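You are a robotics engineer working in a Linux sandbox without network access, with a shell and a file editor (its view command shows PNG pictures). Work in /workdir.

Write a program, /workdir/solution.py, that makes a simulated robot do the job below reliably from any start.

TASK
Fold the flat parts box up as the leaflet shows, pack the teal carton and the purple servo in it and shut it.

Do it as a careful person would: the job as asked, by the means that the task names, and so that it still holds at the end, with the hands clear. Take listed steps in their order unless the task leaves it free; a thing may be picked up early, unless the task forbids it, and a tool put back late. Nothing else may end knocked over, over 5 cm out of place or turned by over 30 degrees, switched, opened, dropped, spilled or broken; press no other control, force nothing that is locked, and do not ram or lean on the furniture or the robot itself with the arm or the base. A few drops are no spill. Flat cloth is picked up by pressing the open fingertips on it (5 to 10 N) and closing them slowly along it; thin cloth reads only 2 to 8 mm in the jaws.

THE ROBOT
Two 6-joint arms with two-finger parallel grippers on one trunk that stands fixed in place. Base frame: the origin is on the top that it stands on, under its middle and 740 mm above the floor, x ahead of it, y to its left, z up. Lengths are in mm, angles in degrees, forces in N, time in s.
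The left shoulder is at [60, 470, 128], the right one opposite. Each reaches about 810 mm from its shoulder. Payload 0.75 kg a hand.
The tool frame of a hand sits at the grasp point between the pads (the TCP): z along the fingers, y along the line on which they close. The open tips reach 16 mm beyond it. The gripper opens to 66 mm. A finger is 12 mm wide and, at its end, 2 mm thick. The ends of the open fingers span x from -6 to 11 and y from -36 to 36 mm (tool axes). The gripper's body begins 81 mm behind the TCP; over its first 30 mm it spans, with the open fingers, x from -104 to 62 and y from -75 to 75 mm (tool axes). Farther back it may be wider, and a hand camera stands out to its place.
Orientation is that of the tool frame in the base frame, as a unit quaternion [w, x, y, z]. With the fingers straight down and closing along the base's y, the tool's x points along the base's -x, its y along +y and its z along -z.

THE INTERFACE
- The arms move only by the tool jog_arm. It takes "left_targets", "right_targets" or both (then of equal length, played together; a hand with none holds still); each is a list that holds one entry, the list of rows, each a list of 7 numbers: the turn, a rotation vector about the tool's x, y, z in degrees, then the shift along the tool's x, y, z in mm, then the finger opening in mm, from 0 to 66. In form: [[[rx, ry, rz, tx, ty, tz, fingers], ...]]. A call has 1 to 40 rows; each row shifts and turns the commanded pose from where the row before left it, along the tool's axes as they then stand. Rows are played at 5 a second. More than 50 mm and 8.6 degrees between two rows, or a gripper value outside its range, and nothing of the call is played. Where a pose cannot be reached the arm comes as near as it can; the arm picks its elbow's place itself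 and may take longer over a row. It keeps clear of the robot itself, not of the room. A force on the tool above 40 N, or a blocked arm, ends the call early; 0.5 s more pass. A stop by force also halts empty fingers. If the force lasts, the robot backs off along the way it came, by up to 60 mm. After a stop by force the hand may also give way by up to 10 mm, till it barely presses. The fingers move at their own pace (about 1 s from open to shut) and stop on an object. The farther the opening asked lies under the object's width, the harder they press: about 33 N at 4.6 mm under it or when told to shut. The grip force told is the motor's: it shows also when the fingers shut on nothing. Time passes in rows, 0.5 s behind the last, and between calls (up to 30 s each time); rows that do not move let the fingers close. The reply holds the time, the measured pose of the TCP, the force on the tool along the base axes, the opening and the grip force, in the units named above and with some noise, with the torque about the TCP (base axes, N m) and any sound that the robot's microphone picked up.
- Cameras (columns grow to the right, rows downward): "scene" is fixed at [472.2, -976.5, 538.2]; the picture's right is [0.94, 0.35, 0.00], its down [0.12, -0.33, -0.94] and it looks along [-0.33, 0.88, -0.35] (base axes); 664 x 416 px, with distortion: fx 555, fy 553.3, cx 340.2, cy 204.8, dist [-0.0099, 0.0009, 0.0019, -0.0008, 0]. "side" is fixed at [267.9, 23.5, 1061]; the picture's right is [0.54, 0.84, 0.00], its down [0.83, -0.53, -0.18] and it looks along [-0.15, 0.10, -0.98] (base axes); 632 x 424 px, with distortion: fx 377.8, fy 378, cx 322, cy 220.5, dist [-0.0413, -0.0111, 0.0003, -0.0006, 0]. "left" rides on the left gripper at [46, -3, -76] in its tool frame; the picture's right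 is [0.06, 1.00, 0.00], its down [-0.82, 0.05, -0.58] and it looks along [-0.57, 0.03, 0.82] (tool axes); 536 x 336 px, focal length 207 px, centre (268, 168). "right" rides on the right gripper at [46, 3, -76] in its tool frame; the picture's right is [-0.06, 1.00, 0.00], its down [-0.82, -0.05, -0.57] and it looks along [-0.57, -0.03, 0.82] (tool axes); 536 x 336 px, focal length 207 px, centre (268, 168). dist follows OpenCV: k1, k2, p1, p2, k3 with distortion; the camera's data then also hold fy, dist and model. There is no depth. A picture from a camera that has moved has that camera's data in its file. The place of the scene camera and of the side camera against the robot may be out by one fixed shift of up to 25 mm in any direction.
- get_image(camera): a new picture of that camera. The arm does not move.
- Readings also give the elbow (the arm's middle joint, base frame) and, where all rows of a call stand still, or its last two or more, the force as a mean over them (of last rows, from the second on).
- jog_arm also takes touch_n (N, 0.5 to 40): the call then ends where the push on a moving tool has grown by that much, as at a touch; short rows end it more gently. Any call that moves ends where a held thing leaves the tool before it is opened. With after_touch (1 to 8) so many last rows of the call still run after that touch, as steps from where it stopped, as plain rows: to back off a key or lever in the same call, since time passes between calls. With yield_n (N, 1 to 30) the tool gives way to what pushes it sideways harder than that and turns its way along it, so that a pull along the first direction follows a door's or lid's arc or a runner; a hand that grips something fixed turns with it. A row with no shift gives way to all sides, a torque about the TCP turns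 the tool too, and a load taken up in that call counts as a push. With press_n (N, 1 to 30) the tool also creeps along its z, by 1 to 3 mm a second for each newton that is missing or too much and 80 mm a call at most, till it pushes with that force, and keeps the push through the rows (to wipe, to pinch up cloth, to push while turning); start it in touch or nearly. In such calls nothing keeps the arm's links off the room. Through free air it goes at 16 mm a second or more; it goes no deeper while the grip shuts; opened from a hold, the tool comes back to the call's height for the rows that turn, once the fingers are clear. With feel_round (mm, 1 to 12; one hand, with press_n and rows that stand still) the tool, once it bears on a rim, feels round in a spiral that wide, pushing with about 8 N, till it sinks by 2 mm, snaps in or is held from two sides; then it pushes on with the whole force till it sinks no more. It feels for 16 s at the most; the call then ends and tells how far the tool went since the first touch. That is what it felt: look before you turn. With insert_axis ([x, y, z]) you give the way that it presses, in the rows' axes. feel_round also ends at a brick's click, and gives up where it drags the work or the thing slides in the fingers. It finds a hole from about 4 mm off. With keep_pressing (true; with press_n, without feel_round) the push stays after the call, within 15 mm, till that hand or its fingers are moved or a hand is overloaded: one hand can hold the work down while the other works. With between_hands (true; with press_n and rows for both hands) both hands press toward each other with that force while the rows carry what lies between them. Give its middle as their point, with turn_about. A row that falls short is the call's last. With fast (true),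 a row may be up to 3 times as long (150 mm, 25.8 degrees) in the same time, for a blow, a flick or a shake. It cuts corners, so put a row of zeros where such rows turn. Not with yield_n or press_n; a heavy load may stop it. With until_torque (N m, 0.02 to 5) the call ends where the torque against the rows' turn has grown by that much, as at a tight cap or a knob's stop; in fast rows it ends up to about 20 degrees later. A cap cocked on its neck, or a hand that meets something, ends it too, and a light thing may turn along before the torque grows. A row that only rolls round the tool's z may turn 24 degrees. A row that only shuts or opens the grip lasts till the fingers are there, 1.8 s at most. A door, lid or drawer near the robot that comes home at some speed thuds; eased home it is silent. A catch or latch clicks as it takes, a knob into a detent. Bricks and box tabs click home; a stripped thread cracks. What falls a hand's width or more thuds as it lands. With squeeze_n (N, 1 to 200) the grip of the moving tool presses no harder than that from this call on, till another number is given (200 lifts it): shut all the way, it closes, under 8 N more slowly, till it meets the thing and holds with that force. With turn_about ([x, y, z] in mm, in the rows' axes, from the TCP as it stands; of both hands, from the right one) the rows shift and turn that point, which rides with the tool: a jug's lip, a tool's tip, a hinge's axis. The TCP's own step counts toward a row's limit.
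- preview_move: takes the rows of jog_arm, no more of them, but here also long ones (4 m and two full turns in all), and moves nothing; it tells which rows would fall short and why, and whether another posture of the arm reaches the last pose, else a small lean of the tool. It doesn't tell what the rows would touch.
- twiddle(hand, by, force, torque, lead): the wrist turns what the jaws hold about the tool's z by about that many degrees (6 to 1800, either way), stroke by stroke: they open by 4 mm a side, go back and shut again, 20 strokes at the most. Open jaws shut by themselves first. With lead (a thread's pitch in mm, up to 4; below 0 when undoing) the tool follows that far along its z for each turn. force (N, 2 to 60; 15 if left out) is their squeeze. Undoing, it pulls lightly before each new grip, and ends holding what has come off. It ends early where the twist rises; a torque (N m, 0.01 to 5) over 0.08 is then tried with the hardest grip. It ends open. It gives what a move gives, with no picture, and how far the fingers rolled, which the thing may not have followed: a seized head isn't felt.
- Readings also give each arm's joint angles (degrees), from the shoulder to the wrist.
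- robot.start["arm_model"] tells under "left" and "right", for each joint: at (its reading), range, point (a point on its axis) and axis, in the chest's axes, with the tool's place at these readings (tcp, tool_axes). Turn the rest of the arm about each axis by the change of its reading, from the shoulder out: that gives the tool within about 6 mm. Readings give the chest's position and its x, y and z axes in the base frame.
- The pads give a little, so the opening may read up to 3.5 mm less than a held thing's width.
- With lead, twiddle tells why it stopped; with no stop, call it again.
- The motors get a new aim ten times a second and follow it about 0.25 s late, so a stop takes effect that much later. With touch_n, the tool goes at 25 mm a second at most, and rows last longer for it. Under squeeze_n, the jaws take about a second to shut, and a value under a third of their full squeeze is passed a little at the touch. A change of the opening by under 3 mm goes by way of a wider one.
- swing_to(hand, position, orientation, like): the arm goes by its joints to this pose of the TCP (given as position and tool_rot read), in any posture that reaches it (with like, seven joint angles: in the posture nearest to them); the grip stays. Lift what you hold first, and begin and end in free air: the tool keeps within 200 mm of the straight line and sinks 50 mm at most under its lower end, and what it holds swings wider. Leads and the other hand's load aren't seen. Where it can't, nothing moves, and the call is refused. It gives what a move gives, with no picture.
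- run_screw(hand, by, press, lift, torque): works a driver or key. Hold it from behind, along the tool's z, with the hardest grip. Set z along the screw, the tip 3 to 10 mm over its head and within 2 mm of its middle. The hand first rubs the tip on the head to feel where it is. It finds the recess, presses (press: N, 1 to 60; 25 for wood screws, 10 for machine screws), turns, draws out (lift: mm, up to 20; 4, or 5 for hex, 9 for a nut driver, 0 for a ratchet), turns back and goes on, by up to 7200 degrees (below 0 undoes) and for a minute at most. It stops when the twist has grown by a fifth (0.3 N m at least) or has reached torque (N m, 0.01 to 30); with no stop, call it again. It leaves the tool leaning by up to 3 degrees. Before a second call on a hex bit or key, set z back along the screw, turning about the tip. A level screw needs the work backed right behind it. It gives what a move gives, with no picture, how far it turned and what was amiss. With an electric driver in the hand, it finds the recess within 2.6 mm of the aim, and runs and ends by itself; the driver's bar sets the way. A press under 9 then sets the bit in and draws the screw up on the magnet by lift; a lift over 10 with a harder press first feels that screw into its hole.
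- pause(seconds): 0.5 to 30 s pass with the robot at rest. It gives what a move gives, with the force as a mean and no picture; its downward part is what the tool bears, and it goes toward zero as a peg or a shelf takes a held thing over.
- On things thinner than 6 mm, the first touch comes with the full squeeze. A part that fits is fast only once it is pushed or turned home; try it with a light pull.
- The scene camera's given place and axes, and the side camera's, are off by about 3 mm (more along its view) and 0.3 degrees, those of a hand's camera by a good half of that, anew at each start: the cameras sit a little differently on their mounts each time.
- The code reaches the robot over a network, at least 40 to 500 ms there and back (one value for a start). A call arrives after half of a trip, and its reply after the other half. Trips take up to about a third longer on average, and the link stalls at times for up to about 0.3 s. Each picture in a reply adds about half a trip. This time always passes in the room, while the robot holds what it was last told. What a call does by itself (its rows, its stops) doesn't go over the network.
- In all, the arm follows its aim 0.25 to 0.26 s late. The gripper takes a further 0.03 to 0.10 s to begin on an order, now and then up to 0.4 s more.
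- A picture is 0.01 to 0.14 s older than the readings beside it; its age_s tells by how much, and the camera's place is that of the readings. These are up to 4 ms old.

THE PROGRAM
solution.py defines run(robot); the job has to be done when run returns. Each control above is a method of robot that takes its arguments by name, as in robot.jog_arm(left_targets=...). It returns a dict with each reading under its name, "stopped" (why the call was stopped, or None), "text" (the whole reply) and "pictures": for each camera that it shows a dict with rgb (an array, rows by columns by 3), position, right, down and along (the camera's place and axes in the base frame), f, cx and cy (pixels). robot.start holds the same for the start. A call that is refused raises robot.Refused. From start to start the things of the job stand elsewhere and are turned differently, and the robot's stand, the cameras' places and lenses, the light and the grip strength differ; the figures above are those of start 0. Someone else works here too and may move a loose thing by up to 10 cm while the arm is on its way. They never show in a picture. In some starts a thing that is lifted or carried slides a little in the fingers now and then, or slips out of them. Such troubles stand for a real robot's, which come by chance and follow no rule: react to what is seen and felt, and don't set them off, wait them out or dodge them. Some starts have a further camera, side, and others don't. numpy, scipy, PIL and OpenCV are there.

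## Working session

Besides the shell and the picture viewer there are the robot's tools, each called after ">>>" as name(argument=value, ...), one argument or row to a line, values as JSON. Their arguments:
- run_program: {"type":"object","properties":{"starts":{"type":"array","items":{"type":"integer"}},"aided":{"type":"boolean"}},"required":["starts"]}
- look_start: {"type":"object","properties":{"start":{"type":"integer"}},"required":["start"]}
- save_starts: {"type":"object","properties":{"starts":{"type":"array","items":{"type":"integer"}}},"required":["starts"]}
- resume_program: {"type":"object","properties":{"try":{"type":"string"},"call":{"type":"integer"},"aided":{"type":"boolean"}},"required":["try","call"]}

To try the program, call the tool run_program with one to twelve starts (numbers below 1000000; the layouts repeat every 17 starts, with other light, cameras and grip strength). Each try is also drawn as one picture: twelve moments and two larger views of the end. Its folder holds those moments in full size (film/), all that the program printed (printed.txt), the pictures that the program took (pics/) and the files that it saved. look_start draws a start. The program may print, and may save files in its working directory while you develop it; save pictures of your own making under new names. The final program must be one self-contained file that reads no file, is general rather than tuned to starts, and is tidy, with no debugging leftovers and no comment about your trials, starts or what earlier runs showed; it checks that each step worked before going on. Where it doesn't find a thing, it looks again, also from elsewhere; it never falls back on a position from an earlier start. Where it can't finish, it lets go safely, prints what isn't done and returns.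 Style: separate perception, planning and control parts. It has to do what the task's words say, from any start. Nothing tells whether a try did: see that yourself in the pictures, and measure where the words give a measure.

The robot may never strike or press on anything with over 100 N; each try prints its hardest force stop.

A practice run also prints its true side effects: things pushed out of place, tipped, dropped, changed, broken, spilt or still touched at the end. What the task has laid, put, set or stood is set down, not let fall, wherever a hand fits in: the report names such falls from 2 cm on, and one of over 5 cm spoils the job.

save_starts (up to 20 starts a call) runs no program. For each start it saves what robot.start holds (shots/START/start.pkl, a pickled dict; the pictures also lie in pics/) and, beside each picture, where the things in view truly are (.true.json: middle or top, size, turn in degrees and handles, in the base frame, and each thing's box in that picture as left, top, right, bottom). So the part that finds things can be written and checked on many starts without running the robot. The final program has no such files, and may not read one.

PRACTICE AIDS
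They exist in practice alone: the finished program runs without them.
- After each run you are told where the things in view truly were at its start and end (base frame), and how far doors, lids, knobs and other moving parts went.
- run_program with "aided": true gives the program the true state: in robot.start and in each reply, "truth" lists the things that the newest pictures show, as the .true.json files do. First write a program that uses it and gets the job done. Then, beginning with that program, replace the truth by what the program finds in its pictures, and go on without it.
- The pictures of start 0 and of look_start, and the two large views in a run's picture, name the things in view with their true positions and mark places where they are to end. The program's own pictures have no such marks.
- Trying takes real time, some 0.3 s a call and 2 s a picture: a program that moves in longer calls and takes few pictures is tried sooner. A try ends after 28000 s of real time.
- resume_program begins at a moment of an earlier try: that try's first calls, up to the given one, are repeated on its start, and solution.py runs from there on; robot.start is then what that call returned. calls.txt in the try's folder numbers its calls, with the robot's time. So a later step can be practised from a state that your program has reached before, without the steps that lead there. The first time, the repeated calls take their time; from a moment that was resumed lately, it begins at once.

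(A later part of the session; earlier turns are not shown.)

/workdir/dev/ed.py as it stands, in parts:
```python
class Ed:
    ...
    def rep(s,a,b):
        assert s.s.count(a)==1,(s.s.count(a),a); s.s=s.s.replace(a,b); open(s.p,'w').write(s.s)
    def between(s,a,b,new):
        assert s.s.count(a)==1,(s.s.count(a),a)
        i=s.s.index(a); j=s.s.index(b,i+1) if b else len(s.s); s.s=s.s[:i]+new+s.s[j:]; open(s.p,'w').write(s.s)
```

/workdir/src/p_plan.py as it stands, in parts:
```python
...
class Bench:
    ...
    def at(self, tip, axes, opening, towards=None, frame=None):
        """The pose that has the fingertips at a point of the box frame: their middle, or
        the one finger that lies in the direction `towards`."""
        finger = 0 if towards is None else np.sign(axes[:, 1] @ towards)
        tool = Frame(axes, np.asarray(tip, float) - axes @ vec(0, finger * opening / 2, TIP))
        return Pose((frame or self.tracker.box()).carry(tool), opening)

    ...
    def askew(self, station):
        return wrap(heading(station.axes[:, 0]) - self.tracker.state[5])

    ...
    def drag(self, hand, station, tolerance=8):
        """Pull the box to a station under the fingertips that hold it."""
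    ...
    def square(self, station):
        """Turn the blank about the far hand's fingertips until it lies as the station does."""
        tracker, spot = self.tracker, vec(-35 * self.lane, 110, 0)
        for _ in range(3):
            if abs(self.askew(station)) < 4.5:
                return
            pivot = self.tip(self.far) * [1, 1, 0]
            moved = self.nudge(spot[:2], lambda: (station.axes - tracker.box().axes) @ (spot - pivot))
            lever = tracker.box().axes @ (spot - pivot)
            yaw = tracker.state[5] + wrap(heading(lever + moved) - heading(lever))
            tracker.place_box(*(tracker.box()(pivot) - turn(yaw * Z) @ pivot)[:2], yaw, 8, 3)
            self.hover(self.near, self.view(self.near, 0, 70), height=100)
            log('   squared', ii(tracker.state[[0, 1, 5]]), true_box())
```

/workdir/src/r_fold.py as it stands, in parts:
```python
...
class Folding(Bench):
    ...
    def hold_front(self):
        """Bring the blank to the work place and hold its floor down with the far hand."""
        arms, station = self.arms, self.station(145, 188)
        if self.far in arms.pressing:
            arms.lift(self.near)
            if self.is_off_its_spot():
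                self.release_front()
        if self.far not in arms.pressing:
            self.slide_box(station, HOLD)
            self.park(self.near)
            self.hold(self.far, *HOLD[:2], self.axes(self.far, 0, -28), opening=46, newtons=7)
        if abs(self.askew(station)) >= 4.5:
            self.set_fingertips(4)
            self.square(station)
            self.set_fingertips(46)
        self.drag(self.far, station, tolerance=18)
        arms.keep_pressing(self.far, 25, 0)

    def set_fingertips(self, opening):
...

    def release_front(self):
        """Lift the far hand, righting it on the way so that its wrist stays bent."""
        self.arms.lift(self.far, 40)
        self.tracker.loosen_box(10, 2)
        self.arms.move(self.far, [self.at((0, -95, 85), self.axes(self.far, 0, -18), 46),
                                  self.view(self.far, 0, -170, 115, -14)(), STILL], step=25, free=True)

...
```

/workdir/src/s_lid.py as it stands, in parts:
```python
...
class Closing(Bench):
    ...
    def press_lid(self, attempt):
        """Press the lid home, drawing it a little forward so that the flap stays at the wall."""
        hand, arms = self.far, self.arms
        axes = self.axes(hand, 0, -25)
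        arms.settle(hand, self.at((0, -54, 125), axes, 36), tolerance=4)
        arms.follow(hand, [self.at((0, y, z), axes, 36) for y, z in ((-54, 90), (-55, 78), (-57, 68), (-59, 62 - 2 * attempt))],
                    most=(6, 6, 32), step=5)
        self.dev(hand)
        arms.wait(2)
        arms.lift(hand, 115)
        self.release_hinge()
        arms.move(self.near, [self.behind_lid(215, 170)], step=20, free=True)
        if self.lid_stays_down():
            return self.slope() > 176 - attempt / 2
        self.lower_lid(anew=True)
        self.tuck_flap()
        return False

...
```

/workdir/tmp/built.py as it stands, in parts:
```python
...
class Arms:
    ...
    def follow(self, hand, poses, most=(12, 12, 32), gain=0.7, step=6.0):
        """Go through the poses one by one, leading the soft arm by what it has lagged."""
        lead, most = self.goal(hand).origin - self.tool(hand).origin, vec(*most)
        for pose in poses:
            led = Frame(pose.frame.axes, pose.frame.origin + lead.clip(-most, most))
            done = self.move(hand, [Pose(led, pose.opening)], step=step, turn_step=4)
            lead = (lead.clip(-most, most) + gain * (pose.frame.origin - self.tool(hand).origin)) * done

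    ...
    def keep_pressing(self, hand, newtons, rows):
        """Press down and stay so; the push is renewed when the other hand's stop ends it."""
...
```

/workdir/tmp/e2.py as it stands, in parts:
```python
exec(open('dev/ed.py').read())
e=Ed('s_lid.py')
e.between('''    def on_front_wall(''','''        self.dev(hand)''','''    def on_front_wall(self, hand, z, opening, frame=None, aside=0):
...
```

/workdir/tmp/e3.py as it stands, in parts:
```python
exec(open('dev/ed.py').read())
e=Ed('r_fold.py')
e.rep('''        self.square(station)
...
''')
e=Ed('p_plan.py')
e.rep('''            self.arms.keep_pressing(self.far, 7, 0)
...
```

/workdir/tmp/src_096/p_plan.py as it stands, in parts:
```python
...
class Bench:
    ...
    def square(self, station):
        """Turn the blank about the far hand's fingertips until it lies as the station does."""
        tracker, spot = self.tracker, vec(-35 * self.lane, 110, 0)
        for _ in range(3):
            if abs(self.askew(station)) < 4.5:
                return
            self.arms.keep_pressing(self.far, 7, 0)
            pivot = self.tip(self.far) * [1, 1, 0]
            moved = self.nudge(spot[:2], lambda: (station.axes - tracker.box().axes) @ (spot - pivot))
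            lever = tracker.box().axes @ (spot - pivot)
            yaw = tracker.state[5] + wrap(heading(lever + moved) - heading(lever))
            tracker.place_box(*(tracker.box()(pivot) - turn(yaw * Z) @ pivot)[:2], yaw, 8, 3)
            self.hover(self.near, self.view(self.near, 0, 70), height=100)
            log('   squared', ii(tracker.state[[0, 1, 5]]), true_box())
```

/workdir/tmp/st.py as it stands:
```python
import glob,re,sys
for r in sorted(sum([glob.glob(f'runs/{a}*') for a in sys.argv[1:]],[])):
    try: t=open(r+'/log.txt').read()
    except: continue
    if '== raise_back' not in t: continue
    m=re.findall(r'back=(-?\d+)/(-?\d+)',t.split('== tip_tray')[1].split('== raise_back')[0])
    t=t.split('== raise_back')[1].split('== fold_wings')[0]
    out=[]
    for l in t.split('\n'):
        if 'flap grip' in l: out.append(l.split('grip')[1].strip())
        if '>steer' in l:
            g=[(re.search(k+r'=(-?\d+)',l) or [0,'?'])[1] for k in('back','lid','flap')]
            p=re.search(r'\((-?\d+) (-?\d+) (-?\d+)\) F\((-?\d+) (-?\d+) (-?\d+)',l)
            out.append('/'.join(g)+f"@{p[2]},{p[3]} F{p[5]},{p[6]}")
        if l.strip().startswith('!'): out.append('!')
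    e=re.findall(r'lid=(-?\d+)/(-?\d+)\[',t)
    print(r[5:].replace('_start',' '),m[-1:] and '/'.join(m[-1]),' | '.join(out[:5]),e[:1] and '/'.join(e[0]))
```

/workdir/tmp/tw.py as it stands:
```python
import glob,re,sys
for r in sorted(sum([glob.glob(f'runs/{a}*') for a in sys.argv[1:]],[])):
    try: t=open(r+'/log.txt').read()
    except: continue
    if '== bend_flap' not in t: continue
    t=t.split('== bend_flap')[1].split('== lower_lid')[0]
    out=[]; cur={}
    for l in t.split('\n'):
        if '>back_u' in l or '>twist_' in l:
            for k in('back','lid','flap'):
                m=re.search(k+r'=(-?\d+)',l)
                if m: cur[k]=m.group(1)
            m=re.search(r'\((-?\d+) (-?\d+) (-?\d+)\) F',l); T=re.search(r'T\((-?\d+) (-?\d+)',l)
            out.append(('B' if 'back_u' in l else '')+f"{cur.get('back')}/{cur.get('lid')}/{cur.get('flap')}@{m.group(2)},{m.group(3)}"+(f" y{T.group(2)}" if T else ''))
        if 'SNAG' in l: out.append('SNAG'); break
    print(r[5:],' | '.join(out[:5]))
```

>>> run_program(
  starts=[198,205,193,179,190,202,215,222],
  aided=true,
)

```text
start 198: the program ran to its end; ended at 1134 s after 744 calls; force stops 8, the hardest at 46 N; side effects: none; picture: runs/101_start198/film.png
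truly, at the start (base frame, mm): flat parts box middle [43.0, -183.0, 2.0], turned 154.0 degrees; teal carton middle [48.0, 259.0, 8.0], turned -149.0 degrees; flat parts box inside top [42.0, -184.0, 3.0], turned 154.0 degrees; purple servo middle [77.0, 79.0, 10.0], turned 63.0 degrees; box leaflet middle [411.0, -232.0, 133.0], turned -102.0 degrees; white basket middle [275.0, 215.0, 30.0], turned -90.0 degrees; red t-shirt middle [287.0, 197.0, 40.0]; flat parts box left back ear middle [104.0, -332.0, 2.0], turned to 0.0 degrees (shut 90.0, open 0.0); flat parts box left side middle [151.0, -236.0, 2.0], turned to -0.0 degrees (shut 90.0, open 0.0); flat parts box left lid wing middle [44.0, -428.0, 2.0], turned to 0.0 degrees (shut 90.0, open 0.0); flat parts box left front ear middle [199.0, -139.0, 2.0], turned to -0.0 degrees (shut 90.0, open 0.0)
truly, at the end (base frame, mm): flat parts box middle [178.0, -4.0, 2.0], turned 179.0 degrees; teal carton middle [148.0, 12.0, 11.0], turned -90.0 degrees; flat parts box inside top [178.0, -6.0, 3.0], turned 179.0 degrees; purple servo middle [208.0, 6.0, 13.0], turned -2.0 degrees; flat parts box wall top middle [180.0, 74.0, 60.0], turned to 82.4 degrees (shut 90.0, open 0.0); flat parts box lid flap middle [180.0, 66.0, 36.0], turned to 88.2 degrees (shut 90.0, open 0.0); flat parts box front wall middle [180.0, 78.0, 31.0], turned to 89.6 degrees (shut 90.0, open 0.0); flat parts box inner wall middle [180.0, 71.0, 32.0], turned to 96.8 degrees (shut 90.0, open 0.0); flat parts box right front ear middle [117.0, 76.0, 31.0], turned to 89.6 degrees (shut 90.0, open 0.0); flat parts box left front ear middle [241.0, 73.0, 30.0], turned to 89.6 degrees (shut 90.0, open 0.0); flat parts box lid middle [178.0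, -11.0, 60.0], turned to 91.6 degrees (shut 90.0, open 0.0); red t-shirt middle [295.0, 204.0, 39.0]; flat parts box back wall middle [176.0, -87.0, 31.0], turned to 87.9 degrees (shut 90.0, open 0.0); flat parts box left back ear middle [238.0, -83.0, 30.0], turned to 91.9 degrees (shut 90.0, open 0.0); flat parts box right back ear middle [114.0, -81.0, 31.0], turned to 90.5 degrees (shut 90.0, open 0.0); white basket middle [283.0, 222.0, 30.0], turned -91.0 degrees
truly, parts that move: flat parts box left back ear turns from 90 (shut) to 0 (open) degrees: 0 at the start, -78.9 to 167.6 on the way, 91.9 at the end; flat parts box left side turns from 90 (shut) to 0 (open) degrees: -0 at the start, -0 to 161.5 on the way, 91.1 at the end; flat parts box left lid wing turns from 90 (shut) to 0 (open) degrees: 0 at the start, 0 to 168 on the way, 99.5 at the end; flat parts box left front ear turns from 90 (shut) to 0 (open) degrees: -0 at the start, -78.9 to 152.5 on the way, 89.6 at the end; flat parts box back wall turns from 90 (shut) to 0 (open) degrees: -0 at the start, -3.4 to 90.5 on the way, 87.9 at the end; flat parts box front wall turns from 90 (shut) to 0 (open) degrees: -0 at the start, -0.2 to 90.5 on the way, 89.6 at the end; flat parts box wall top turns from 90 (shut) to 0 (open) degrees: -0 at the start, -0.1 to 97.3 on the way, 82.4 at the end; flat parts box inner wall turns from 90 (shut) to 0 (open) degrees: -0 at the start, -0.1 to 107.3 on the way, 96.8 at the end

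start 205: the program ran to its end; ended at 449 s after 294 calls; force stops 1, the hardest at 40 N; side effects: post box is still touched; picture: runs/101_start205/film.png
truly, at the start (base frame, mm): flat parts box middle [151.0, -194.0, 2.0], turned 153.0 degrees; teal carton middle [103.0, 222.0, 8.0], turned -6.0 degrees; flat parts box inside top [150.0, -195.0, 3.0], turned 153.0 degrees; purple servo middle [8.0, 257.0, 10.0], turned 93.0 degrees; box leaflet middle [451.0, -183.0, 133.0], turned -107.0 degrees; flat parts box left side middle [258.0, -249.0, 2.0], turned to 0.0 degrees (shut 90.0, open 0.0); flat parts box inner wall middle [231.0, -38.0, 2.0], turned to -0.0 degrees (shut 90.0, open 0.0); flat parts box left front ear middle [307.0, -153.0, 2.0], turned to -0.0 degrees (shut 90.0, open 0.0); flat parts box wall top middle [216.0, -66.0, 2.0], turned to -0.0 degrees (shut 90.0, open 0.0); flat parts box left back ear middle [209.0, -344.0, 2.0], turned to 0.0 degrees (shut 90.0, open 0.0); red t-shirt middle [337.0, 297.0, 40.0]; flat parts box front wall middle [201.0, -95.0, 2.0], turned to -0.0 degrees (shut 90.0, open 0.0); white basket middle [325.0, 315.0, 30.0], turned -90.0 degrees; flat parts box left lid wing middle [148.0, -439.0, 2.0], turned to 0.0 degrees (shut 90.0, open 0.0); flat parts box back wall middle [100.0, -292.0, 2.0], turned to -0.0 degrees (shut 90.0, open 0.0); flat parts box right front ear middle [93.0, -43.0, 2.0], turned to -0.0 degrees (shut 90.0, open 0.0)
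truly, at the end (base frame, mm): flat parts box middle [186.0, -213.0, 2.0], turned 174.0 degrees; teal carton middle [103.0, 222.0, 8.0], turned -6.0 degrees; flat parts box inside top [186.0, -214.0, 3.0], turned 174.0 degrees; purple servo middle [8.0, 257.0, 10.0], turned 93.0 degrees; flat parts box front wall middle [198.0, -103.0, 2.0], turned to 0.7 degrees (shut 90.0, open 0.0); flat parts box wall top middle [201.0, -70.0, 2.0], turned to -0.0 degrees (shut 90.0, open 0.0); flat parts box right front ear middle [96.0, -95.0, 29.0], turned to -8.2 degrees (shut 90.0, open 0.0); flat parts box inner wall middle [204.0, -39.0, 2.0], turned to -0.0 degrees (shut 90.0, open 0.0); flat parts box right side middle [89.0, -202.0, 30.0], turned to 77.6 degrees (shut 90.0, open 0.0); flat parts box right back ear middle [78.0, -309.0, 30.0], turned to 0.0 degrees (shut 90.0, open 0.0); flat parts box left front ear middle [305.0, -125.0, 32.0], turned to -44.6 degrees (shut 90.0, open 0.0); flat parts box left side middle [275.0, -222.0, 31.0], turned to 95.2 degrees (shut 90.0, open 0.0); flat parts box back wall middle [175.0, -323.0, 2.0], turned to -0.3 degrees (shut 90.0, open 0.0); flat parts box right lid wing middle [54.0, -420.0, 2.0], turned to 0.2 degrees (shut 90.0, open 0.0); flat parts box left back ear middle [281.0, -325.0, 32.0], turned to -36.2 degrees (shut 90.0, open 0.0); flat parts box lid middle [164.0, -428.0, 2.0], turned to 0.1 degrees (shut 90.0, open 0.0)
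truly, parts that move: flat parts box left side turns from 90 (shut) to 0 (open) degrees: 0 at the start, 0 to 161.4 on the way, 95.2 at the end; flat parts box inner wall turns from 90 (shut) to 0 (open) degrees: -0 at the start, -0 to -0 on the way, -0 at the end; flat parts box left front ear turns from 90 (shut) to 0 (open) degrees: -0 at the start, -78.9 to -0 on the way, -44.6 at the end; flat parts box wall top turns from 90 (shut) to 0 (open) degrees: -0 at the start, -0 to -0 on the way, -0 at the end; flat parts box left back ear turns from 90 (shut) to 0 (open) degrees: 0 at the start, -78.9 to 0.2 on the way, -36.2 at the end; flat parts box front wall turns from 90 (shut) to 0 (open) degrees: -0 at the start, -0 to 1.5 on the way, 0.7 at the end; flat parts box left lid wing turns from 90 (shut) to 0 (open) degrees: 0 at the start, 0 to 0.2 on the way, 0.2 at the end; flat parts box back wall turns from 90 (shut) to 0 (open) degrees: -0 at the start, -1.5 to -0 on the way, -0.3 at the end

start 193: the program ran to its end; ended at 965 s after 566 calls; force stops 2, the hardest at 47 N; side effects: none; picture: runs/101_start193/film.png
truly, at the start (base frame, mm): flat parts box middle [23.0, 208.0, 2.0], turned -26.0 degrees; teal carton middle [152.0, -66.0, 8.0], turned 69.0 degrees; flat parts box inside top [23.0, 210.0, 3.0], turned -26.0 degrees; purple servo middle [41.0, -166.0, 10.0], turned -139.0 degrees; flat parts box right lid wing middle [216.0, 359.0, 2.0], turned to 0.0 degrees (shut 90.0, open 0.0); flat parts box lid flap middle [159.0, 494.0, 2.0], turned to 0.0 degrees (shut 90.0, open 0.0); flat parts box lid middle [116.0, 403.0, 2.0], turned to 0.0 degrees (shut 90.0, open 0.0); flat parts box right back ear middle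 [178.0, 253.0, 2.0], turned to 0.0 degrees (shut 90.0, open 0.0); flat parts box back wall middle [70.0, 308.0, 2.0], turned to -0.0 degrees (shut 90.0, open 0.0)
truly, at the end (base frame, mm): flat parts box middle [181.0, -22.0, 2.0], turned 1.0 degrees; teal carton middle [153.0, -31.0, 11.0], turned 90.0 degrees; flat parts box inside top [181.0, -20.0, 3.0], turned 1.0 degrees; purple servo middle [208.0, -32.0, 13.0], turned -179.0 degrees; flat parts box wall top middle [183.0, -101.0, 60.0], turned to 83.0 degrees (shut 90.0, open 0.0); flat parts box front wall middle [183.0, -104.0, 31.0], turned to 89.6 degrees (shut 90.0, open 0.0); flat parts box inner wall middle [182.0, -97.0, 32.0], turned to 96.2 degrees (shut 90.0, open 0.0); flat parts box lid flap middle [182.0, -92.0, 31.0], turned to 86.4 degrees (shut 90.0, open 0.0); flat parts box right front ear middle [244.0, -99.0, 30.0], turned to 89.6 degrees (shut 90.0, open 0.0); flat parts box left front ear middle [120.0, -102.0, 31.0], turned to 89.6 degrees (shut 90.0, open 0.0); flat parts box lid middle [181.0, -15.0, 58.0], turned to 93.5 degrees (shut 90.0, open 0.0); flat parts box back wall middle [180.0, 61.0, 31.0], turned to 87.9 degrees (shut 90.0, open 0.0); flat parts box right lid wing middle [265.0, -16.0, 35.0], turned to 97.1 degrees (shut 90.0, open 0.0); flat parts box left back ear middle [118.0, 55.0, 31.0], turned to 89.9 degrees (shut 90.0, open 0.0); flat parts box right back ear middle [241.0, 57.0, 30.0], turned to 89.5 degrees (shut 90.0, open 0.0); flat parts box right side middle [272.0, -21.0, 31.0], turned to 90.9 degrees (shut 90.0, open 0.0)
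truly, parts that move: flat parts box right lid wing turns from 90 (shut) to 0 (open) degrees: 0 at the start, -0.9 to 172 on the way, 97.1 at the end; flat parts box lid flap turns from 90 (shut) to 0 (open) degrees: 0 at the start, -22.8 to 116 on the way, 86.4 at the end; flat parts box lid turns from 90 (shut) to 0 (open) degrees: 0 at the start, -0.8 to 94.1 on the way, 93.5 at the end; flat parts box right back ear turns from 90 (shut) to 0 (open) degrees: 0 at the start, -69.2 to 155 on the way, 89.5 at the end; flat parts box back wall turns from 90 (shut) to 0 (open) degrees: -0 at the start, -3.8 to 90.7 on the way, 87.9 at the end; flat parts box right front ear turns from 90 (shut) to 0 (open) degrees: -0 at the start, -69.3 to 150.6 on the way, 89.6 at the end; flat parts box inner wall turns from 90 (shut) to 0 (open) degrees: -0 at the start, -0 to 109.3 on the way, 96.2 at the end; flat parts box wall top turns from 90 (shut) to 0 (open) degrees: -0 at the start, -0 to 97.7 on the way, 83 at the end

start 179: the program ran to its end; ended at 558 s after 351 calls; force stops 0; side effects: post box is still touched; post box front is still touched; picture: runs/101_start179/film.png
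truly, at the start (base frame, mm): flat parts box middle [96.0, -182.0, 2.0], turned 155.0 degrees; teal carton middle [53.0, 169.0, 8.0], turned -158.0 degrees; flat parts box inside top [95.0, -184.0, 3.0], turned 155.0 degrees; purple servo middle [104.0, 89.0, 10.0], turned 180.0 degrees; white basket middle [325.0, 215.0, 30.0], turned -90.0 degrees; red t-shirt middle [337.0, 197.0, 40.0]; box leaflet middle [445.0, -191.0, 133.0], turned -86.0 degrees; flat parts box left back ear middle [159.0, -331.0, 2.0], turned to 0.0 degrees (shut 90.0, open 0.0); flat parts box left lid wing middle [101.0, -428.0, 2.0], turned to 0.0 degrees (shut 90.0, open 0.0); folded blue t-shirt middle [320.0, -728.0, 31.0], turned -89.0 degrees; flat parts box left side middle [205.0, -234.0, 2.0], turned to -0.0 degrees (shut 90.0, open 0.0); folded blue t-shirt middle [329.0, -723.0, 10.0], turned -91.0 degrees; flat parts box back wall middle [48.0, -283.0, 2.0], turned to -0.0 degrees (shut 90.0, open 0.0); flat parts box lid middle [3.0, -378.0, 2.0], turned to -0.0 degrees (shut 90.0, open 0.0); flat parts box left front ear middle [251.0, -137.0, 2.0], turned to -0.0 degrees (shut 90.0, open 0.0)
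truly, at the end (base frame, mm): flat parts box middle [186.0, -198.0, 2.0], turned 178.0 degrees; teal carton middle [53.0, 169.0, 8.0], turned -158.0 degrees; flat parts box inside top [186.0, -200.0, 4.0], turned 178.0 degrees; purple servo middle [95.0, 273.0, 10.0], turned 99.0 degrees; flat parts box front wall middle [191.0, -87.0, 2.0], turned to 0.9 degrees (shut 90.0, open 0.0); flat parts box wall top middle [192.0, -55.0, 2.0], turned to -0.0 degrees (shut 90.0, open 0.0); flat parts box right front ear middle [88.0, -86.0, 28.0], turned to -1.1 degrees (shut 90.0, open 0.0); flat parts box inner wall middle [193.0, -23.0, 2.0], turned to -0.0 degrees (shut 90.0, open 0.0); flat parts box right side middle [84.0, -194.0, 29.0], turned to 68.8 degrees (shut 90.0, open 0.0); flat parts box right back ear middle [80.0, -301.0, 30.0], turned to 0.1 degrees (shut 90.0, open 0.0); flat parts box left front ear middle [300.0, -103.0, 32.0], turned to -44.6 degrees (shut 90.0, open 0.0); flat parts box left side middle [275.0, -201.0, 31.0], turned to 94.8 degrees (shut 90.0, open 0.0); flat parts box back wall middle [182.0, -309.0, 3.0], turned to -0.6 degrees (shut 90.0, open 0.0); flat parts box right lid wing middle [68.0, -413.0, 2.0], turned to 0.3 degrees (shut 90.0, open 0.0); flat parts box left back ear middle [292.0, -301.0, 33.0], turned to -44.7 degrees (shut 90.0, open 0.0); flat parts box lid middle [177.0, -414.0, 2.0], turned to -0.1 degrees (shut 90.0, open 0.0)
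truly, parts that move: flat parts box left back ear turns from 90 (shut) to 0 (open) degrees: 0 at the start, -78.9 to 0.2 on the way, -44.7 at the end; flat parts box left lid wing turns from 90 (shut) to 0 (open) degrees: 0 at the start, 0 to 0.2 on the way, 0.2 at the end; flat parts box left side turns from 90 (shut) to 0 (open) degrees: -0 at the start, -0 to 161.4 on the way, 94.8 at the end; flat parts box back wall turns from 90 (shut) to 0 (open) degrees: -0 at the start, -1.2 to -0 on the way, -0.6 at the end; flat parts box lid turns from 90 (shut) to 0 (open) degrees: -0 at the start, -0.2 to 0.3 on the way, -0.1 at the end; flat parts box left front ear turns from 90 (shut) to 0 (open) degrees: -0 at the start, -78.9 to 0.6 on the way, -44.6 at the end; flat parts box front wall turns from 90 (shut) to 0 (open) degrees: -0 at the start, -0 to 1 on the way, 0.9 at the end; flat parts box right side turns from 90 (shut) to 0 (open) degrees: -0 at the start, -0 to 116.8 on the way, 68.8 at the end

start 190: the program ran to its end; ended at 1064 s after 682 calls; force stops 2, the hardest at 46 N; side effects: none; picture: runs/101_start190/film.png
truly, at the start (base frame, mm): flat parts box middle [133.0, -195.0, 2.0], turned 160.0 degrees; teal carton middle [143.0, 92.0, 8.0], turned -37.0 degrees; flat parts box inside top [132.0, -196.0, 3.0], turned 160.0 degrees; purple servo middle [19.0, 197.0, 10.0], turned 6.0 degrees; flat parts box inner wall middle [193.0, -30.0, 2.0], turned to -0.0 degrees (shut 90.0, open 0.0); box leaflet middle [416.0, -168.0, 133.0], turned -95.0 degrees; flat parts box wall top middle [182.0, -60.0, 2.0], turned to -0.0 degrees (shut 90.0, open 0.0); flat parts box left front ear middle [283.0, -135.0,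 2.0], turned to -0.0 degrees (shut 90.0, open 0.0); flat parts box front wall middle [171.0, -90.0, 2.0], turned to -0.0 degrees (shut 90.0, open 0.0); red t-shirt middle [337.0, 197.0, 40.0]; flat parts box left side middle [246.0, -236.0, 2.0], turned to 0.0 degrees (shut 90.0, open 0.0); white basket middle [325.0, 215.0, 30.0], turned -90.0 degrees; flat parts box right front ear middle [57.0, -52.0, 2.0], turned to -0.0 degrees (shut 90.0, open 0.0); flat parts box left back ear middle [209.0, -337.0, 2.0], turned to 0.0 degrees (shut 90.0, open 0.0); flat parts box right side middle [20.0, -153.0, 2.0], turned to -0.0 degrees (shut 90.0, open 0.0); flat parts box left lid wing middle [161.0, -438.0, 2.0], turned to 0.0 degrees (shut 90.0, open 0.0)
truly, at the end (base frame, mm): flat parts box middle [173.0, 21.0, 2.0], turned 176.0 degrees; teal carton middle [142.0, 35.0, 11.0], turned -96.0 degrees; flat parts box inside top [173.0, 19.0, 3.0], turned 176.0 degrees; purple servo middle [204.0, 24.0, 13.0], turned 81.0 degrees; flat parts box wall top middle [179.0, 99.0, 60.0], turned to 81.9 degrees (shut 90.0, open 0.0); flat parts box lid flap middle [178.0, 91.0, 37.0], turned to 88.2 degrees (shut 90.0, open 0.0); flat parts box front wall middle [179.0, 102.0, 31.0], turned to 89.6 degrees (shut 90.0, open 0.0); flat parts box inner wall middle [179.0, 95.0, 32.0], turned to 97.3 degrees (shut 90.0, open 0.0); flat parts box right front ear middle [117.0, 103.0, 31.0], turned to 89.6 degrees (shut 90.0, open 0.0); flat parts box left front ear middle [240.0, 94.0, 30.0], turned to 89.6 degrees (shut 90.0, open 0.0); flat parts box lid middle [173.0, 13.0, 60.0], turned to 91.5 degrees (shut 90.0, open 0.0); flat parts box back wall middle [167.0, -62.0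, 31.0], turned to 87.8 degrees (shut 90.0, open 0.0); flat parts box right lid wing middle [90.0, 23.0, 38.0], turned to 99.9 degrees (shut 90.0, open 0.0); flat parts box left lid wing middle [257.0, 11.0, 38.0], turned to 96.9 degrees (shut 90.0, open 0.0); flat parts box left back ear middle [228.0, -62.0, 30.0], turned to 89.5 degrees (shut 90.0, open 0.0); flat parts box right back ear middle [105.0, -53.0, 31.0], turned to 89.7 degrees (shut 90.0, open 0.0)
truly, parts that move: flat parts box inner wall turns from 90 (shut) to 0 (open) degrees: -0 at the start, -0 to 108.9 on the way, 97.3 at the end; flat parts box wall top turns from 90 (shut) to 0 (open) degrees: -0 at the start, -0 to 96.8 on the way, 81.9 at the end; flat parts box left front ear turns from 90 (shut) to 0 (open) degrees: -0 at the start, -78.9 to 165.1 on the way, 89.6 at the end; flat parts box front wall turns from 90 (shut) to 0 (open) degrees: -0 at the start, -0 to 91 on the way, 89.6 at the end; flat parts box left side turns from 90 (shut) to 0 (open) degrees: 0 at the start, 0 to 161.6 on the way, 91.2 at the end; flat parts box right front ear turns from 90 (shut) to 0 (open) degrees: -0 at the start, -22.6 to 157.6 on the way, 89.6 at the end; flat parts box left back ear turns from 90 (shut) to 0 (open) degrees: 0 at the start, -78.9 to 159.2 on the way, 89.5 at the end; flat parts box right side turns from 90 (shut) to 0 (open) degrees: -0 at the start, -0 to 137.9 on the way, 89.2 at the end

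start 202: the program ran to its end; ended at 791 s after 518 calls; force stops 2, the hardest at 48 N; side effects: none; picture: runs/101_start202/film.png
truly, at the start (base frame, mm): flat parts box middle [136.0, -226.0, 2.0], turned 178.0 degrees; teal carton middle [133.0, 76.0, 8.0], turned 170.0 degrees; flat parts box inside top [136.0, -227.0, 3.0], turned 178.0 degrees; purple servo middle [107.0, 202.0, 10.0], turned 166.0 degrees; box leaflet middle [420.0, -307.0, 133.0], turned -88.0 degrees; flat parts box left front ear middle [260.0, -122.0, 2.0], turned to -0.0 degrees (shut 90.0, open 0.0); flat parts box inner wall middle [141.0, -51.0, 2.0], turned to -0.0 degrees (shut 90.0, open 0.0); flat parts box wall top middle [140.0, -83.0, 2.0], turned to -0.0 degrees (shut 90.0, open 0.0); flat parts box front wall middle [139.0, -115.0, 2.0], turned to -0.0 degrees (shut 90.0, open 0.0); red t-shirt middle [337.0, 247.0, 40.0]; flat parts box left back ear middle [253.0, -337.0, 2.0], turned to 0.0 degrees (shut 90.0, open 0.0); flat parts box left side middle [256.0, -230.0, 2.0], turned to 0.0 degrees (shut 90.0, open 0.0); flat parts box left lid wing middle [238.0, -449.0, 2.0], turned to 0.0 degrees (shut 90.0, open 0.0); white basket middle [325.0, 265.0, 30.0], turned -90.0 degrees; flat parts box right front ear middle [19.0, -114.0, 2.0], turned to -0.0 degrees (shut 90.0, open 0.0); folded blue t-shirt middle [320.0, -678.0, 31.0], turned -89.0 degrees
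truly, at the end (base frame, mm): flat parts box middle [149.0, 3.0, 2.0], turned -178.0 degrees; teal carton middle [113.0, 9.0, 11.0], turned 92.0 degrees; flat parts box inside top [149.0, 2.0, 3.0], turned -178.0 degrees; purple servo middle [179.0, 0.0, 13.0], turned -178.0 degrees; flat parts box wall top middle [146.0, 82.0, 60.0], turned to 81.6 degrees (shut 90.0, open 0.0); flat parts box lid flap middle [146.0, 74.0, 36.0], turned to 87.9 degrees (shut 90.0, open 0.0); flat parts box inner wall middle [146.0, 78.0, 32.0], turned to 97.6 degrees (shut 90.0, open 0.0); flat parts box front wall middle [146.0, 85.0, 31.0], turned to 89.6 degrees (shut 90.0, open 0.0); flat parts box right front ear middle [84.0, 80.0, 31.0], turned to 89.6 degrees (shut 90.0, open 0.0); flat parts box lid middle [149.0, -4.0, 60.0], turned to 91.9 degrees (shut 90.0, open 0.0); flat parts box left front ear middle [208.0, 84.0, 30.0], turned to 89.6 degrees (shut 90.0, open 0.0); flat parts box right lid wing middle [65.0, -3.0, 38.0], turned to 97.0 degrees (shut 90.0, open 0.0); flat parts box right side middle [57.0, 0.0, 31.0], turned to 89.7 degrees (shut 90.0, open 0.0); flat parts box left lid wing middle [234.0, 3.0, 37.0], turned to 93.8 degrees (shut 90.0, open 0.0); flat parts box left side middle [240.0, 6.0, 31.0], turned to 91.1 degrees (shut 90.0, open 0.0); flat parts box back wall middle [151.0, -79.0, 31.0], turned to 87.8 degrees (shut 90.0, open 0.0)
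truly, parts that move: flat parts box left front ear turns from 90 (shut) to 0 (open) degrees: -0 at the start, -77.8 to 153.1 on the way, 89.6 at the end; flat parts box inner wall turns from 90 (shut) to 0 (open) degrees: -0 at the start, -0 to 110.1 on the way, 97.6 at the end; flat parts box wall top turns from 90 (shut) to 0 (open) degrees: -0 at the start, -0 to 96.8 on the way, 81.6 at the end; flat parts box front wall turns from 90 (shut) to 0 (open) degrees: -0 at the start, -0 to 90.5 on the way, 89.6 at the end; flat parts box left back ear turns from 90 (shut) to 0 (open) degrees: 0 at the start, -77.7 to 172 on the way, 90.2 at the end; flat parts box left side turns from 90 (shut) to 0 (open) degrees: 0 at the start, 0 to 160.9 on the way, 91.1 at the end; flat parts box left lid wing turns from 90 (shut) to 0 (open) degrees: 0 at the start, -0.1 to 165.7 on the way, 93.8 at the end; flat parts box right front ear turns from 90 (shut) to 0 (open) degrees: -0 at the start, -73 to 154.3 on the way, 89.6 at the end

start 215: the program ran to its end; ended at 925 s after 643 calls; force stops 2, the hardest at 40 N; side effects: none; picture: runs/101_start215/film.png
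truly, at the start (base frame, mm): flat parts box middle [43.0, -183.0, 2.0], turned 154.0 degrees; teal carton middle [48.0, 259.0, 8.0], turned -149.0 degrees; flat parts box inside top [42.0, -184.0, 3.0], turned 154.0 degrees; purple servo middle [77.0, 79.0, 10.0], turned 63.0 degrees; box leaflet middle [411.0, -232.0, 133.0], turned -102.0 degrees; flat parts box left side middle [151.0, -236.0, 2.0], turned to -0.0 degrees (shut 90.0, open 0.0); flat parts box left back ear middle [104.0, -332.0, 2.0], turned to 0.0 degrees (shut 90.0, open 0.0); red t-shirt middle [287.0, 197.0, 40.0]; white basket middle [275.0, 215.0, 30.0], turned -90.0 degrees; flat parts box left front ear middle [199.0, -139.0, 2.0], turned to -0.0 degrees (shut 90.0, open 0.0); flat parts box left lid wing middle [44.0, -428.0, 2.0], turned to 0.0 degrees (shut 90.0, open 0.0); folded blue t-shirt middle [270.0, -728.0, 31.0], turned -89.0 degrees; folded blue t-shirt middle [278.0, -723.0, 10.0], turned -91.0 degrees; flat parts box back wall middle [-6.0, -282.0, 2.0], turned to -0.0 degrees (shut 90.0, open 0.0)
truly, at the end (base frame, mm): flat parts box middle [189.0, -13.0, 2.0], turned 178.0 degrees; teal carton middle [160.0, -13.0, 11.0], turned -90.0 degrees; flat parts box inside top [189.0, -15.0, 3.0], turned 178.0 degrees; purple servo middle [217.0, -24.0, 13.0], turned -174.0 degrees; flat parts box wall top middle [192.0, 65.0, 60.0], turned to 81.5 degrees (shut 90.0, open 0.0); flat parts box front wall middle [192.0, 68.0, 31.0], turned to 89.6 degrees (shut 90.0, open 0.0); flat parts box inner wall middle [192.0, 61.0, 32.0], turned to 97.7 degrees (shut 90.0, open 0.0); flat parts box lid flap middle [191.0, 57.0, 33.0], turned to 87.1 degrees (shut 90.0,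 open 0.0); flat parts box right front ear middle [130.0, 67.0, 31.0], turned to 89.6 degrees (shut 90.0, open 0.0); flat parts box left front ear middle [253.0, 63.0, 30.0], turned to 89.6 degrees (shut 90.0, open 0.0); red t-shirt middle [290.0, 203.0, 36.0]; flat parts box lid middle [189.0, -20.0, 59.0], turned to 92.8 degrees (shut 90.0, open 0.0); white basket middle [277.0, 224.0, 30.0], turned -91.0 degrees; flat parts box back wall middle [186.0, -96.0, 31.0], turned to 87.9 degrees (shut 90.0, open 0.0); flat parts box right lid wing middle [104.0, -14.0, 36.0], turned to 94.6 degrees (shut 90.0, open 0.0); flat parts box right back ear middle [124.0, -89.0, 31.0], turned to 89.5 degrees (shut 90.0, open 0.0)
truly, parts that move: flat parts box left side turns from 90 (shut) to 0 (open) degrees: -0 at the start, -0 to 161.3 on the way, 91.2 at the end; flat parts box left back ear turns from 90 (shut) to 0 (open) degrees: 0 at the start, -78.9 to 164.3 on the way, 89.5 at the end; flat parts box left front ear turns from 90 (shut) to 0 (open) degrees: -0 at the start, -78.9 to 153.8 on the way, 89.6 at the end; flat parts box left lid wing turns from 90 (shut) to 0 (open) degrees: 0 at the start, 0 to 163.1 on the way, 94.4 at the end; flat parts box back wall turns from 90 (shut) to 0 (open) degrees: -0 at the start, -3.1 to 90.5 on the way, 87.9 at the end; flat parts box front wall turns from 90 (shut) to 0 (open) degrees: -0 at the start, -0.1 to 90.5 on the way, 89.6 at the end; flat parts box wall top turns from 90 (shut) to 0 (open) degrees: -0 at the start, -0 to 97.1 on the way, 81.5 at the end; flat parts box inner wall turns from 90 (shut) to 0 (open) degrees: -0 at the start, -0 to 109.5 on the way, 97.7 at the end

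start 222: the program ran to its end; ended at 439 s after 290 calls; force stops 0; side effects: post box is still touched; picture: runs/101_start222/film.png
truly, at the start (base frame, mm): flat parts box middle [151.0, -194.0, 2.0], turned 153.0 degrees; teal carton middle [103.0, 222.0, 8.0], turned -6.0 degrees; flat parts box inside top [150.0, -195.0, 3.0], turned 153.0 degrees; purple servo middle [8.0, 257.0, 10.0], turned 93.0 degrees; box leaflet middle [451.0, -183.0, 133.0], turned -107.0 degrees; flat parts box left front ear middle [307.0, -153.0, 2.0], turned to -0.0 degrees (shut 90.0, open 0.0); flat parts box left side middle [258.0, -249.0, 2.0], turned to 0.0 degrees (shut 90.0, open 0.0); flat parts box inner wall middle [231.0, -38.0, 2.0], turned to -0.0 degrees (shut 90.0, open 0.0); red t-shirt middle [337.0, 297.0, 40.0]; flat parts box wall top middle [216.0, -66.0, 2.0], turned to -0.0 degrees (shut 90.0, open 0.0); flat parts box front wall middle [201.0, -95.0, 2.0], turned to -0.0 degrees (shut 90.0, open 0.0); flat parts box left back ear middle [209.0, -344.0, 2.0], turned to 0.0 degrees (shut 90.0, open 0.0); white basket middle [325.0, 315.0, 30.0], turned -90.0 degrees; flat parts box right front ear middle [93.0, -43.0, 2.0], turned to -0.0 degrees (shut 90.0, open 0.0); flat parts box back wall middle [100.0, -292.0, 2.0], turned to -0.0 degrees (shut 90.0, open 0.0); flat parts box left lid wing middle [148.0, -439.0, 2.0], turned to 0.0 degrees (shut 90.0, open 0.0)
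truly, at the end (base frame, mm): flat parts box middle [207.0, -187.0, 2.0], turned 177.0 degrees; teal carton middle [103.0, 222.0, 8.0], turned -6.0 degrees; flat parts box inside top [206.0, -189.0, 3.0], turned 177.0 degrees; purple servo middle [8.0, 257.0, 10.0], turned 93.0 degrees; flat parts box front wall middle [212.0, -76.0, 2.0], turned to 0.4 degrees (shut 90.0, open 0.0); flat parts box wall top middle [213.0, -44.0, 2.0], turned to -0.0 degrees (shut 90.0, open 0.0); flat parts box right front ear middle [107.0, -75.0, 27.0], turned to -5.5 degrees (shut 90.0, open 0.0); flat parts box right side middle [104.0, -182.0, 29.0], turned to 68.2 degrees (shut 90.0, open 0.0); flat parts box inner wall middle [214.0, -12.0, 2.0], turned to -0.0 degrees (shut 90.0, open 0.0); flat parts box right back ear middle [100.0, -290.0, 29.0], turned to 0.1 degrees (shut 90.0, open 0.0); flat parts box left front ear middle [320.0, -93.0, 32.0], turned to -44.7 degrees (shut 90.0, open 0.0); flat parts box left side middle [295.0, -191.0, 31.0], turned to 95.8 degrees (shut 90.0, open 0.0); flat parts box back wall middle [202.0, -298.0, 2.0], turned to -0.3 degrees (shut 90.0, open 0.0); flat parts box right lid wing middle [87.0, -401.0, 2.0], turned to 0.2 degrees (shut 90.0, open 0.0); flat parts box left back ear middle [307.0, -294.0, 33.0], turned to -33.9 degrees (shut 90.0, open 0.0); flat parts box lid middle [197.0, -403.0, 2.0], turned to 0.1 degrees (shut 90.0, open 0.0)
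truly, parts that move: flat parts box left front ear turns from 90 (shut) to 0 (open) degrees: -0 at the start, -78.9 to -0 on the way, -44.7 at the end; flat parts box left side turns from 90 (shut) to 0 (open) degrees: 0 at the start, 0 to 161.6 on the way, 95.8 at the end; flat parts box inner wall turns from 90 (shut) to 0 (open) degrees: -0 at the start, -0 to -0 on the way, -0 at the end; flat parts box wall top turns from 90 (shut) to 0 (open) degrees: -0 at the start, -0 to -0 on the way, -0 at the end; flat parts box front wall turns from 90 (shut) to 0 (open) degrees: -0 at the start, -0 to 0.4 on the way, 0.4 at the end; flat parts box left back ear turns from 90 (shut) to 0 (open) degrees: 0 at the start, -78.9 to 0.1 on the way, -33.9 at the end; flat parts box right front ear turns from 90 (shut) to 0 (open) degrees: -0 at the start, -16.4 to 0.2 on the way, -5.5 at the end; flat parts box back wall turns from 90 (shut) to 0 (open) degrees: -0 at the start, -0.4 to -0 on the way, -0.3 at the end
```

```bash
cd /workdir; dev/O 101; W=130 N=62 dev/C 101_start222 fold_sides | sed 's/ front=0 top=0 inner=-0//'
```

```text
101_start179 t0 t7 t49
UNFINISHED a side does not stand
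101_start190 t0 t7 t38 t417 t456 t558 t603 t620 t670 t718 t765 t876 t935 t990 t1014 t1043 t1063
101_start193 t0 t7 t45 t314 t355 t430 t478 t496 t550 t602 t651 t762 t823 t882 t909 t941 t962
101_start198 t0 t7 t45 t460 t499 t588 t633 t651 t700 t747 t796 t913 t1001 t1056 t1083 t1112 t1132
  SNAG the left hand was held up on its way
101_start202 t0 t7 t38 t195 t233 t297 t339 t354 t413 t458 t509 t611 t665 t718 t742 t770 t789
101_start205 t0 t7 t12
UNFINISHED a side does not stand
101_start215 t0 t7 t37 t327 t361 t447 t490 t506 t554 t599 t644 t747 t799 t852 t876 t905 t924
101_start222 t0 t7 t12
UNFINISHED a side does not stand
# 101_start222
== fold_sides call 5 t12
 slid (-10 35) rest (-2 -3) lead (-8 0 -4) (5 2 8)
 holds left 7 (1 -1 13)
 holds left 7 (2 -4 8)
 slid (78 -35) rest (-3 -0) lead (-9 -7 -1) (8 5 18)
 L6r LOST -12/136 (154 -183 181) T(163 -164 163)
 squared (148 -176 162) T(163 -164 163)
 slid (54 -17) rest (2 -2) lead (7 -4 -4) (-11 -4 14)
 squared (166 -176 170) T(177 -166 170)
 slid (30 -6) rest (3 -2) lead (-3 -2 -3) (4 5 -4)
 squared (174 -174 174) T(184 -165 173)
 holds left 7 (1 -3 11)
 slid (-29 -14) rest (-2 2) lead (-29 -3 -4) (6 -6 9)
 holds left 7 (-2 6 13)
 holds left 25 (-0 1 26)
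 picked 27
 L14r 23/55 (156 -191 171) T(166 -182 172)
 L15r 29/66 (155 -191 170) T(162 -184 170)
 swung (42 152) (1 -9 29)
 >fold_s1560 t156 front=0 top=-0 inner=-0 (-44 -34 26) F(-3 9 29) g24/0 lean(-25 18) T(162 -184 2 170 0)
 L16r 26/64 (155 -190 170) T(162 -184 170)
 L17r 20/42 (154 -190 170) T(162 -184 170)
 L18r 38/81 (154 -190 170) T(162 -184 170)
 holds left 7 (-6 4 11)
 L19r 63/154 (171 -183 168) T(194 -175 167)
 slid (38 -13) rest (-1 -1) lead (5 -4 -4) (-10 -3 13)
 L20r 50/150 (189 -183 173) T(210 -174 171)
 squared (189 -183 173) T(210 -174 171)
 L21r 67/175 (189 -183 173) T(210 -174 171)
 slid (21 -4) rest (-3 1) lead (-3 1 -4) (0 -5 17)
 L22r 53/145 (200 -182 176) T(218 -173 173)
 squared (200 -182 176) T(218 -173 173)
 holds left 7 (1 -3 11)
 slid (-55 -6) rest (-2 1) lead (-32 1 -3) (7 -8 8)
 holds left 7 (-1 8 14)
 holds left 25 (-0 4 25)
 L23r 30/60 (164 -191 175) T(187 -185 174)
 picked 24
 L24r 27/57 (172 -193 176) T(195 -188 175)
 L25r 23/48 (171 -196 176) T(195 -188 175)
 swung (23 117) (-16 -18 24)
 >fold_s1560 t278 (69 -55 27) F(15 19 24) g27/4 lean(24 18) T(196 -188 2 175 0)
 !201 stopped in row 7 (right hand): the held thing left the tool;
 holds left 25 (4 -5 31)
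#204 fold_side1562 N (68 -33 47) lag(0 -0 -1) F(3 -4 3) g26 q(96 -2 132 -36 46 38) 
 L26r 22/50 (175 -197 177) T(198 -187 175)
 L27r 20/42 (176 -195 176) T(198 -187 175)
 L28r 42/101 (176 -194 176) T(198 -187 175)
 L29r 40/102 (175 -193 176) T(198 -187 175)
 L30r 31/68 (176 -194 176) T(198 -187 175)
 swung (23 118) (-14 -20 28)
 >fold_s1560 t319 front=0 top=-0 inner=-0 (68 -49 27) F(12 21 28) g27/9 lean(24 19) T(198 -187 2 175 0)
 !226 stopped in row 4 (right hand): the held thing left the tool;
 holds left 25 (4 -5 32)
#229 fold_side1562 N (70 -42 37) lag(1 -0 -0) F(3 1 6) g26 q(95 -1 134 -41 40 42) 
 L31r 20/51 (179 -196 176) T(200 -187 176)
 L32r 20/42 (180 -194 176) T(200 -187 176)
 L33r 41/102 (179 -194 176) T(200 -187 176)
 L34r 33/69 (179 -194 176) T(200 -187 176)
 swung (28 118) (-15 -16 27)
 >fold_s1560 t355 front=0 top=-0 inner=-0 (66 -45 32) F(14 17 27) g27/3 lean(24 18) T(201 -187 2 176 0)
 L35r 19/46 (183 -194 177) T(203 -187 177)
```

```bash
cd /workdir && for r in runs/101_*; do echo -n "${r#runs/} "; grep squared $r/log.txt | sed 's/.*T(\([-0-9]*\) [-0-9]* \([-0-9]*\))/\2@\1/' | tr '\n' ' '; echo " stops:" $(sed -n '/== fold_sides/,/== fold_back/p' $r/log.txt | grep -c " !") $(grep swung $r/log.txt | awk '{printf "%s %s", $2,$3}'); done;  for r in runs/09[57]_* runs/100*; do echo -n $(grep swung $r/log.txt | awk '{printf "%s %s", $2,$3}') "; "; done; echo; python3 tmp/tw.py 101;  python3 tmp/st.py 101; grep -h "twist.*lean([-0-9]* -[78]" runs/101*/log.txt | sed 's/.*T(/T(/' | tr '\n' ' '
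```

```text
101_start179 163@116 168@126 172@133 172@163 175@171 172@174 174@184  stops: 2 (46 154)(22 121)(23 124)(28 122)(30 122)(33 121)
101_start190 166@147 170@156 172@161 170@170 172@178  stops: 0 (45 154)(48 140)(39 138)(42 138)
101_start193 -15@163 -11@157 -10@156 -11@160 -8@157  stops: 0 (51 148)(47 151)
101_start198 157@117 161@125 163@131 165@161 168@170 170@175 171@159 174@167  stops: 6 (46 155)(49 156)
101_start202  stops: 0 (46 154)(47 154)
101_start205 162@146 169@160 172@167 170@192 172@201  stops: 1 (45 153)(43 129)(36 129)(35 127)(40 126)(33 123)
101_start215 156@127 160@134 164@142 167@168 170@177 172@182  stops: 0 (41 154)(49 147)
101_start222 163@163 170@177 173@184 171@210 173@218  stops: 2 (42 152)(23 117)(23 118)(28 118)(30 118)(33 116)
(47 143)(47 148) ; (42 149)(52 148) ; (45 155)(49 142) ; (44 149)(47 142) ; (42 147)(53 149) ; (52 152)(47 152) ; (50 150)(46 155) ; (46 153)(53 149) ; (48 151) ; (44 149)(53 151) ; (52 151)(46 156) ; (46 154)(47 152) ; (45 152)(52 148) ; (46 153)(51 154) ; (48 155)(50 149) ; (43 155)(52 148) ; (49 148)(48 150) ; (52 148)(45 152) ; (47 149)(49 142) ; (48 151)(47 153) ; (47 154)(47 150) ; (45 153)(47 155) ; 
101_start190 B50/52/None@150,36 y-20 | 50/52/-2@84,215 y-20 | 51/50/20@85,209 y-33 | 27/40/118@163,182 y-4
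101_start193 B50/48/-1@150,34 y11 | 50/48/-1@116,221 y11 | 46/55/26@108,199 y25 | 25/50/115@164,184 y1
101_start198 B49/46/-3@152,34 y-31 | 49/46/-3@101,219 y-31 | 48/45/28@109,209 y-36 | 36/32/120@163,181 y-16
101_start202 B44/58/3@153,34 y-27 | 44/58/3@84,215 y-27 | 46/58/23@85,214 y-34 | 36/22/133@166,181 y-20
101_start215 B51/53/None@152,35 y-24 | 51/53/1@76,213 y-24 | 52/53/21@82,213 y-37 | 44/21/125@165,180 y-15
101 190 30/28 0 24 | 29/1/33@275,114 F-0,0 | 17/92/-2@89,171 F10,-2 | 90/24/-16@16,213 F23,-15 40/42
101 193 33/26 0 24 | 31/1/30@271,121 F-1,-0 | 19/90/-2@88,174 F11,-2 | 90/21/-15@17,217 F20,-14 37/38
101 198 22/18 0 24 | 19/0/44@290,75 F-4,0 | 28/0/36@276,108 F-7,-9 | 20/89/1@87,169 F10,-0 | 90/20/-13@15,215 F17,-14 36/36
101 202 14/24 -25.0 22 | 10/-0/51@292,53 F-5,0 | 25/0/39@274,109 F-9,-10 | 2/100/10@87,169 F10,-2 | 80/34/-11@13,216 F16,-10 44/40
101 215 30/26 0 24 | 27/1/32@277,110 F-4,-0 | 9/98/3@89,166 F10,-1 | 89/25/-13@15,209 F18,-11 41/40
T(169 -4 2 -179 0) T(189 1 2 1 0) T(185 -16 2 -177 0) T(158 -20 10 177 6) T(189 -15 2 -176 0) 
```

```bash
cd /workdir && cat > tmp/e4.py <<'E'
exec(open('dev/ed.py').read())
e=Ed('r_fold.py')
e.between('''        if abs(self.askew(station)) >= 4.5:
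''','''    def release_front(''','''        self.square(station)
        self.drag(self.far, station, tolerance=18)
        arms.keep_pressing(self.far, 25, 0)

''')
e=Ed('p_plan.py')
e.rep('''            pivot = self.tip''','''            self.arms.keep_pressing(self.far, 7, 0)
            pivot = self.tip''')
e=Ed('s_lid.py')
e.rep('''        arms.follow(hand, [self.at((0, y, z), axes, 36) for y, z in ((-54, 90), (-55, 78), (-57, 68), (-59, 62 - 2 * attempt))],
                    most=(6, 6, 32), step=5)
''','''        way = (-54, 90), (-55, 78), (-57, 68), (-59, 62 - 2 * attempt)
        arms.follow(hand, [self.at((0, y, z), axes, 36) for y, z in way], most=(6, 6, 32), step=5)
''')
E
python3 tmp/e4.py; diff tmp/src_096/p_plan.py src/p_plan.py; diff tmp/src_096/r_fold.py src/r_fold.py; grep -B6 -A3 SNAG runs/101_start198/log.txt | sed 's/  */ /g' | cut -c1-190; python3 dev/build.py; python3 dev/unused.py solution.py; rm -rf tmp/src_102; cp -r src tmp/src_102; cp solution.py tmp/final_102.py
```

```text
102a103,107
>             for _ in range(2):
>                 if arms.reaches(hand, [finger(SIDE_EDGE + 12, z) for z in (30, -4)]):
>                     break
>                 log('   away from the mast', ii(tracker.state[[0, 1, 5]]))
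>                 self.drag(self.far, self.station(150, abs(tracker.box().origin[1]) + 16))
 L28r 23/70 (154 -203 173) T(146 -207 170) s-=96/98[3] e--=-45/-25 e-+=-45/-25
 L29r 20/43 (152 -202 171) T(146 -207 170) s-=96/97[10] e--=-45/-25 e-+=-45/-25
 L30r 42/92 (151 -203 171) T(146 -207 170) e--=-45/-44[6] e-+=-45/-44[3]
 L31r 30/63 (151 -201 171) T(146 -207 170) e-+=-45/-44[3]
 !204 stopped in row 1 (left hand): the force on the tool passed i
#204 set_fingertips1449 F (14 -69 11) lag(0 0 0) F(-4 7 1) g30 q(80 39 77 10 34 -28) stopped in row 1 (left hand): the force on the tool passed its limit a
 SNAG the left hand was held up on its way
 L32r 45/107 (156 -202 170) T(151 -206 169) e-+=-45/-44[4]
 !208 stopped in row 4 (right hand): the force on the tool passed 
#208 nudge1162 N (-6 13 58) lag(0 0 0) F(-0 -0 -2) g66 q(74 -13 136 -7 51 3) stopped in row 4 (right hand): the force on the tool passed its limit 
2352 lines; longest 126
unused def run
unused def __call__
```

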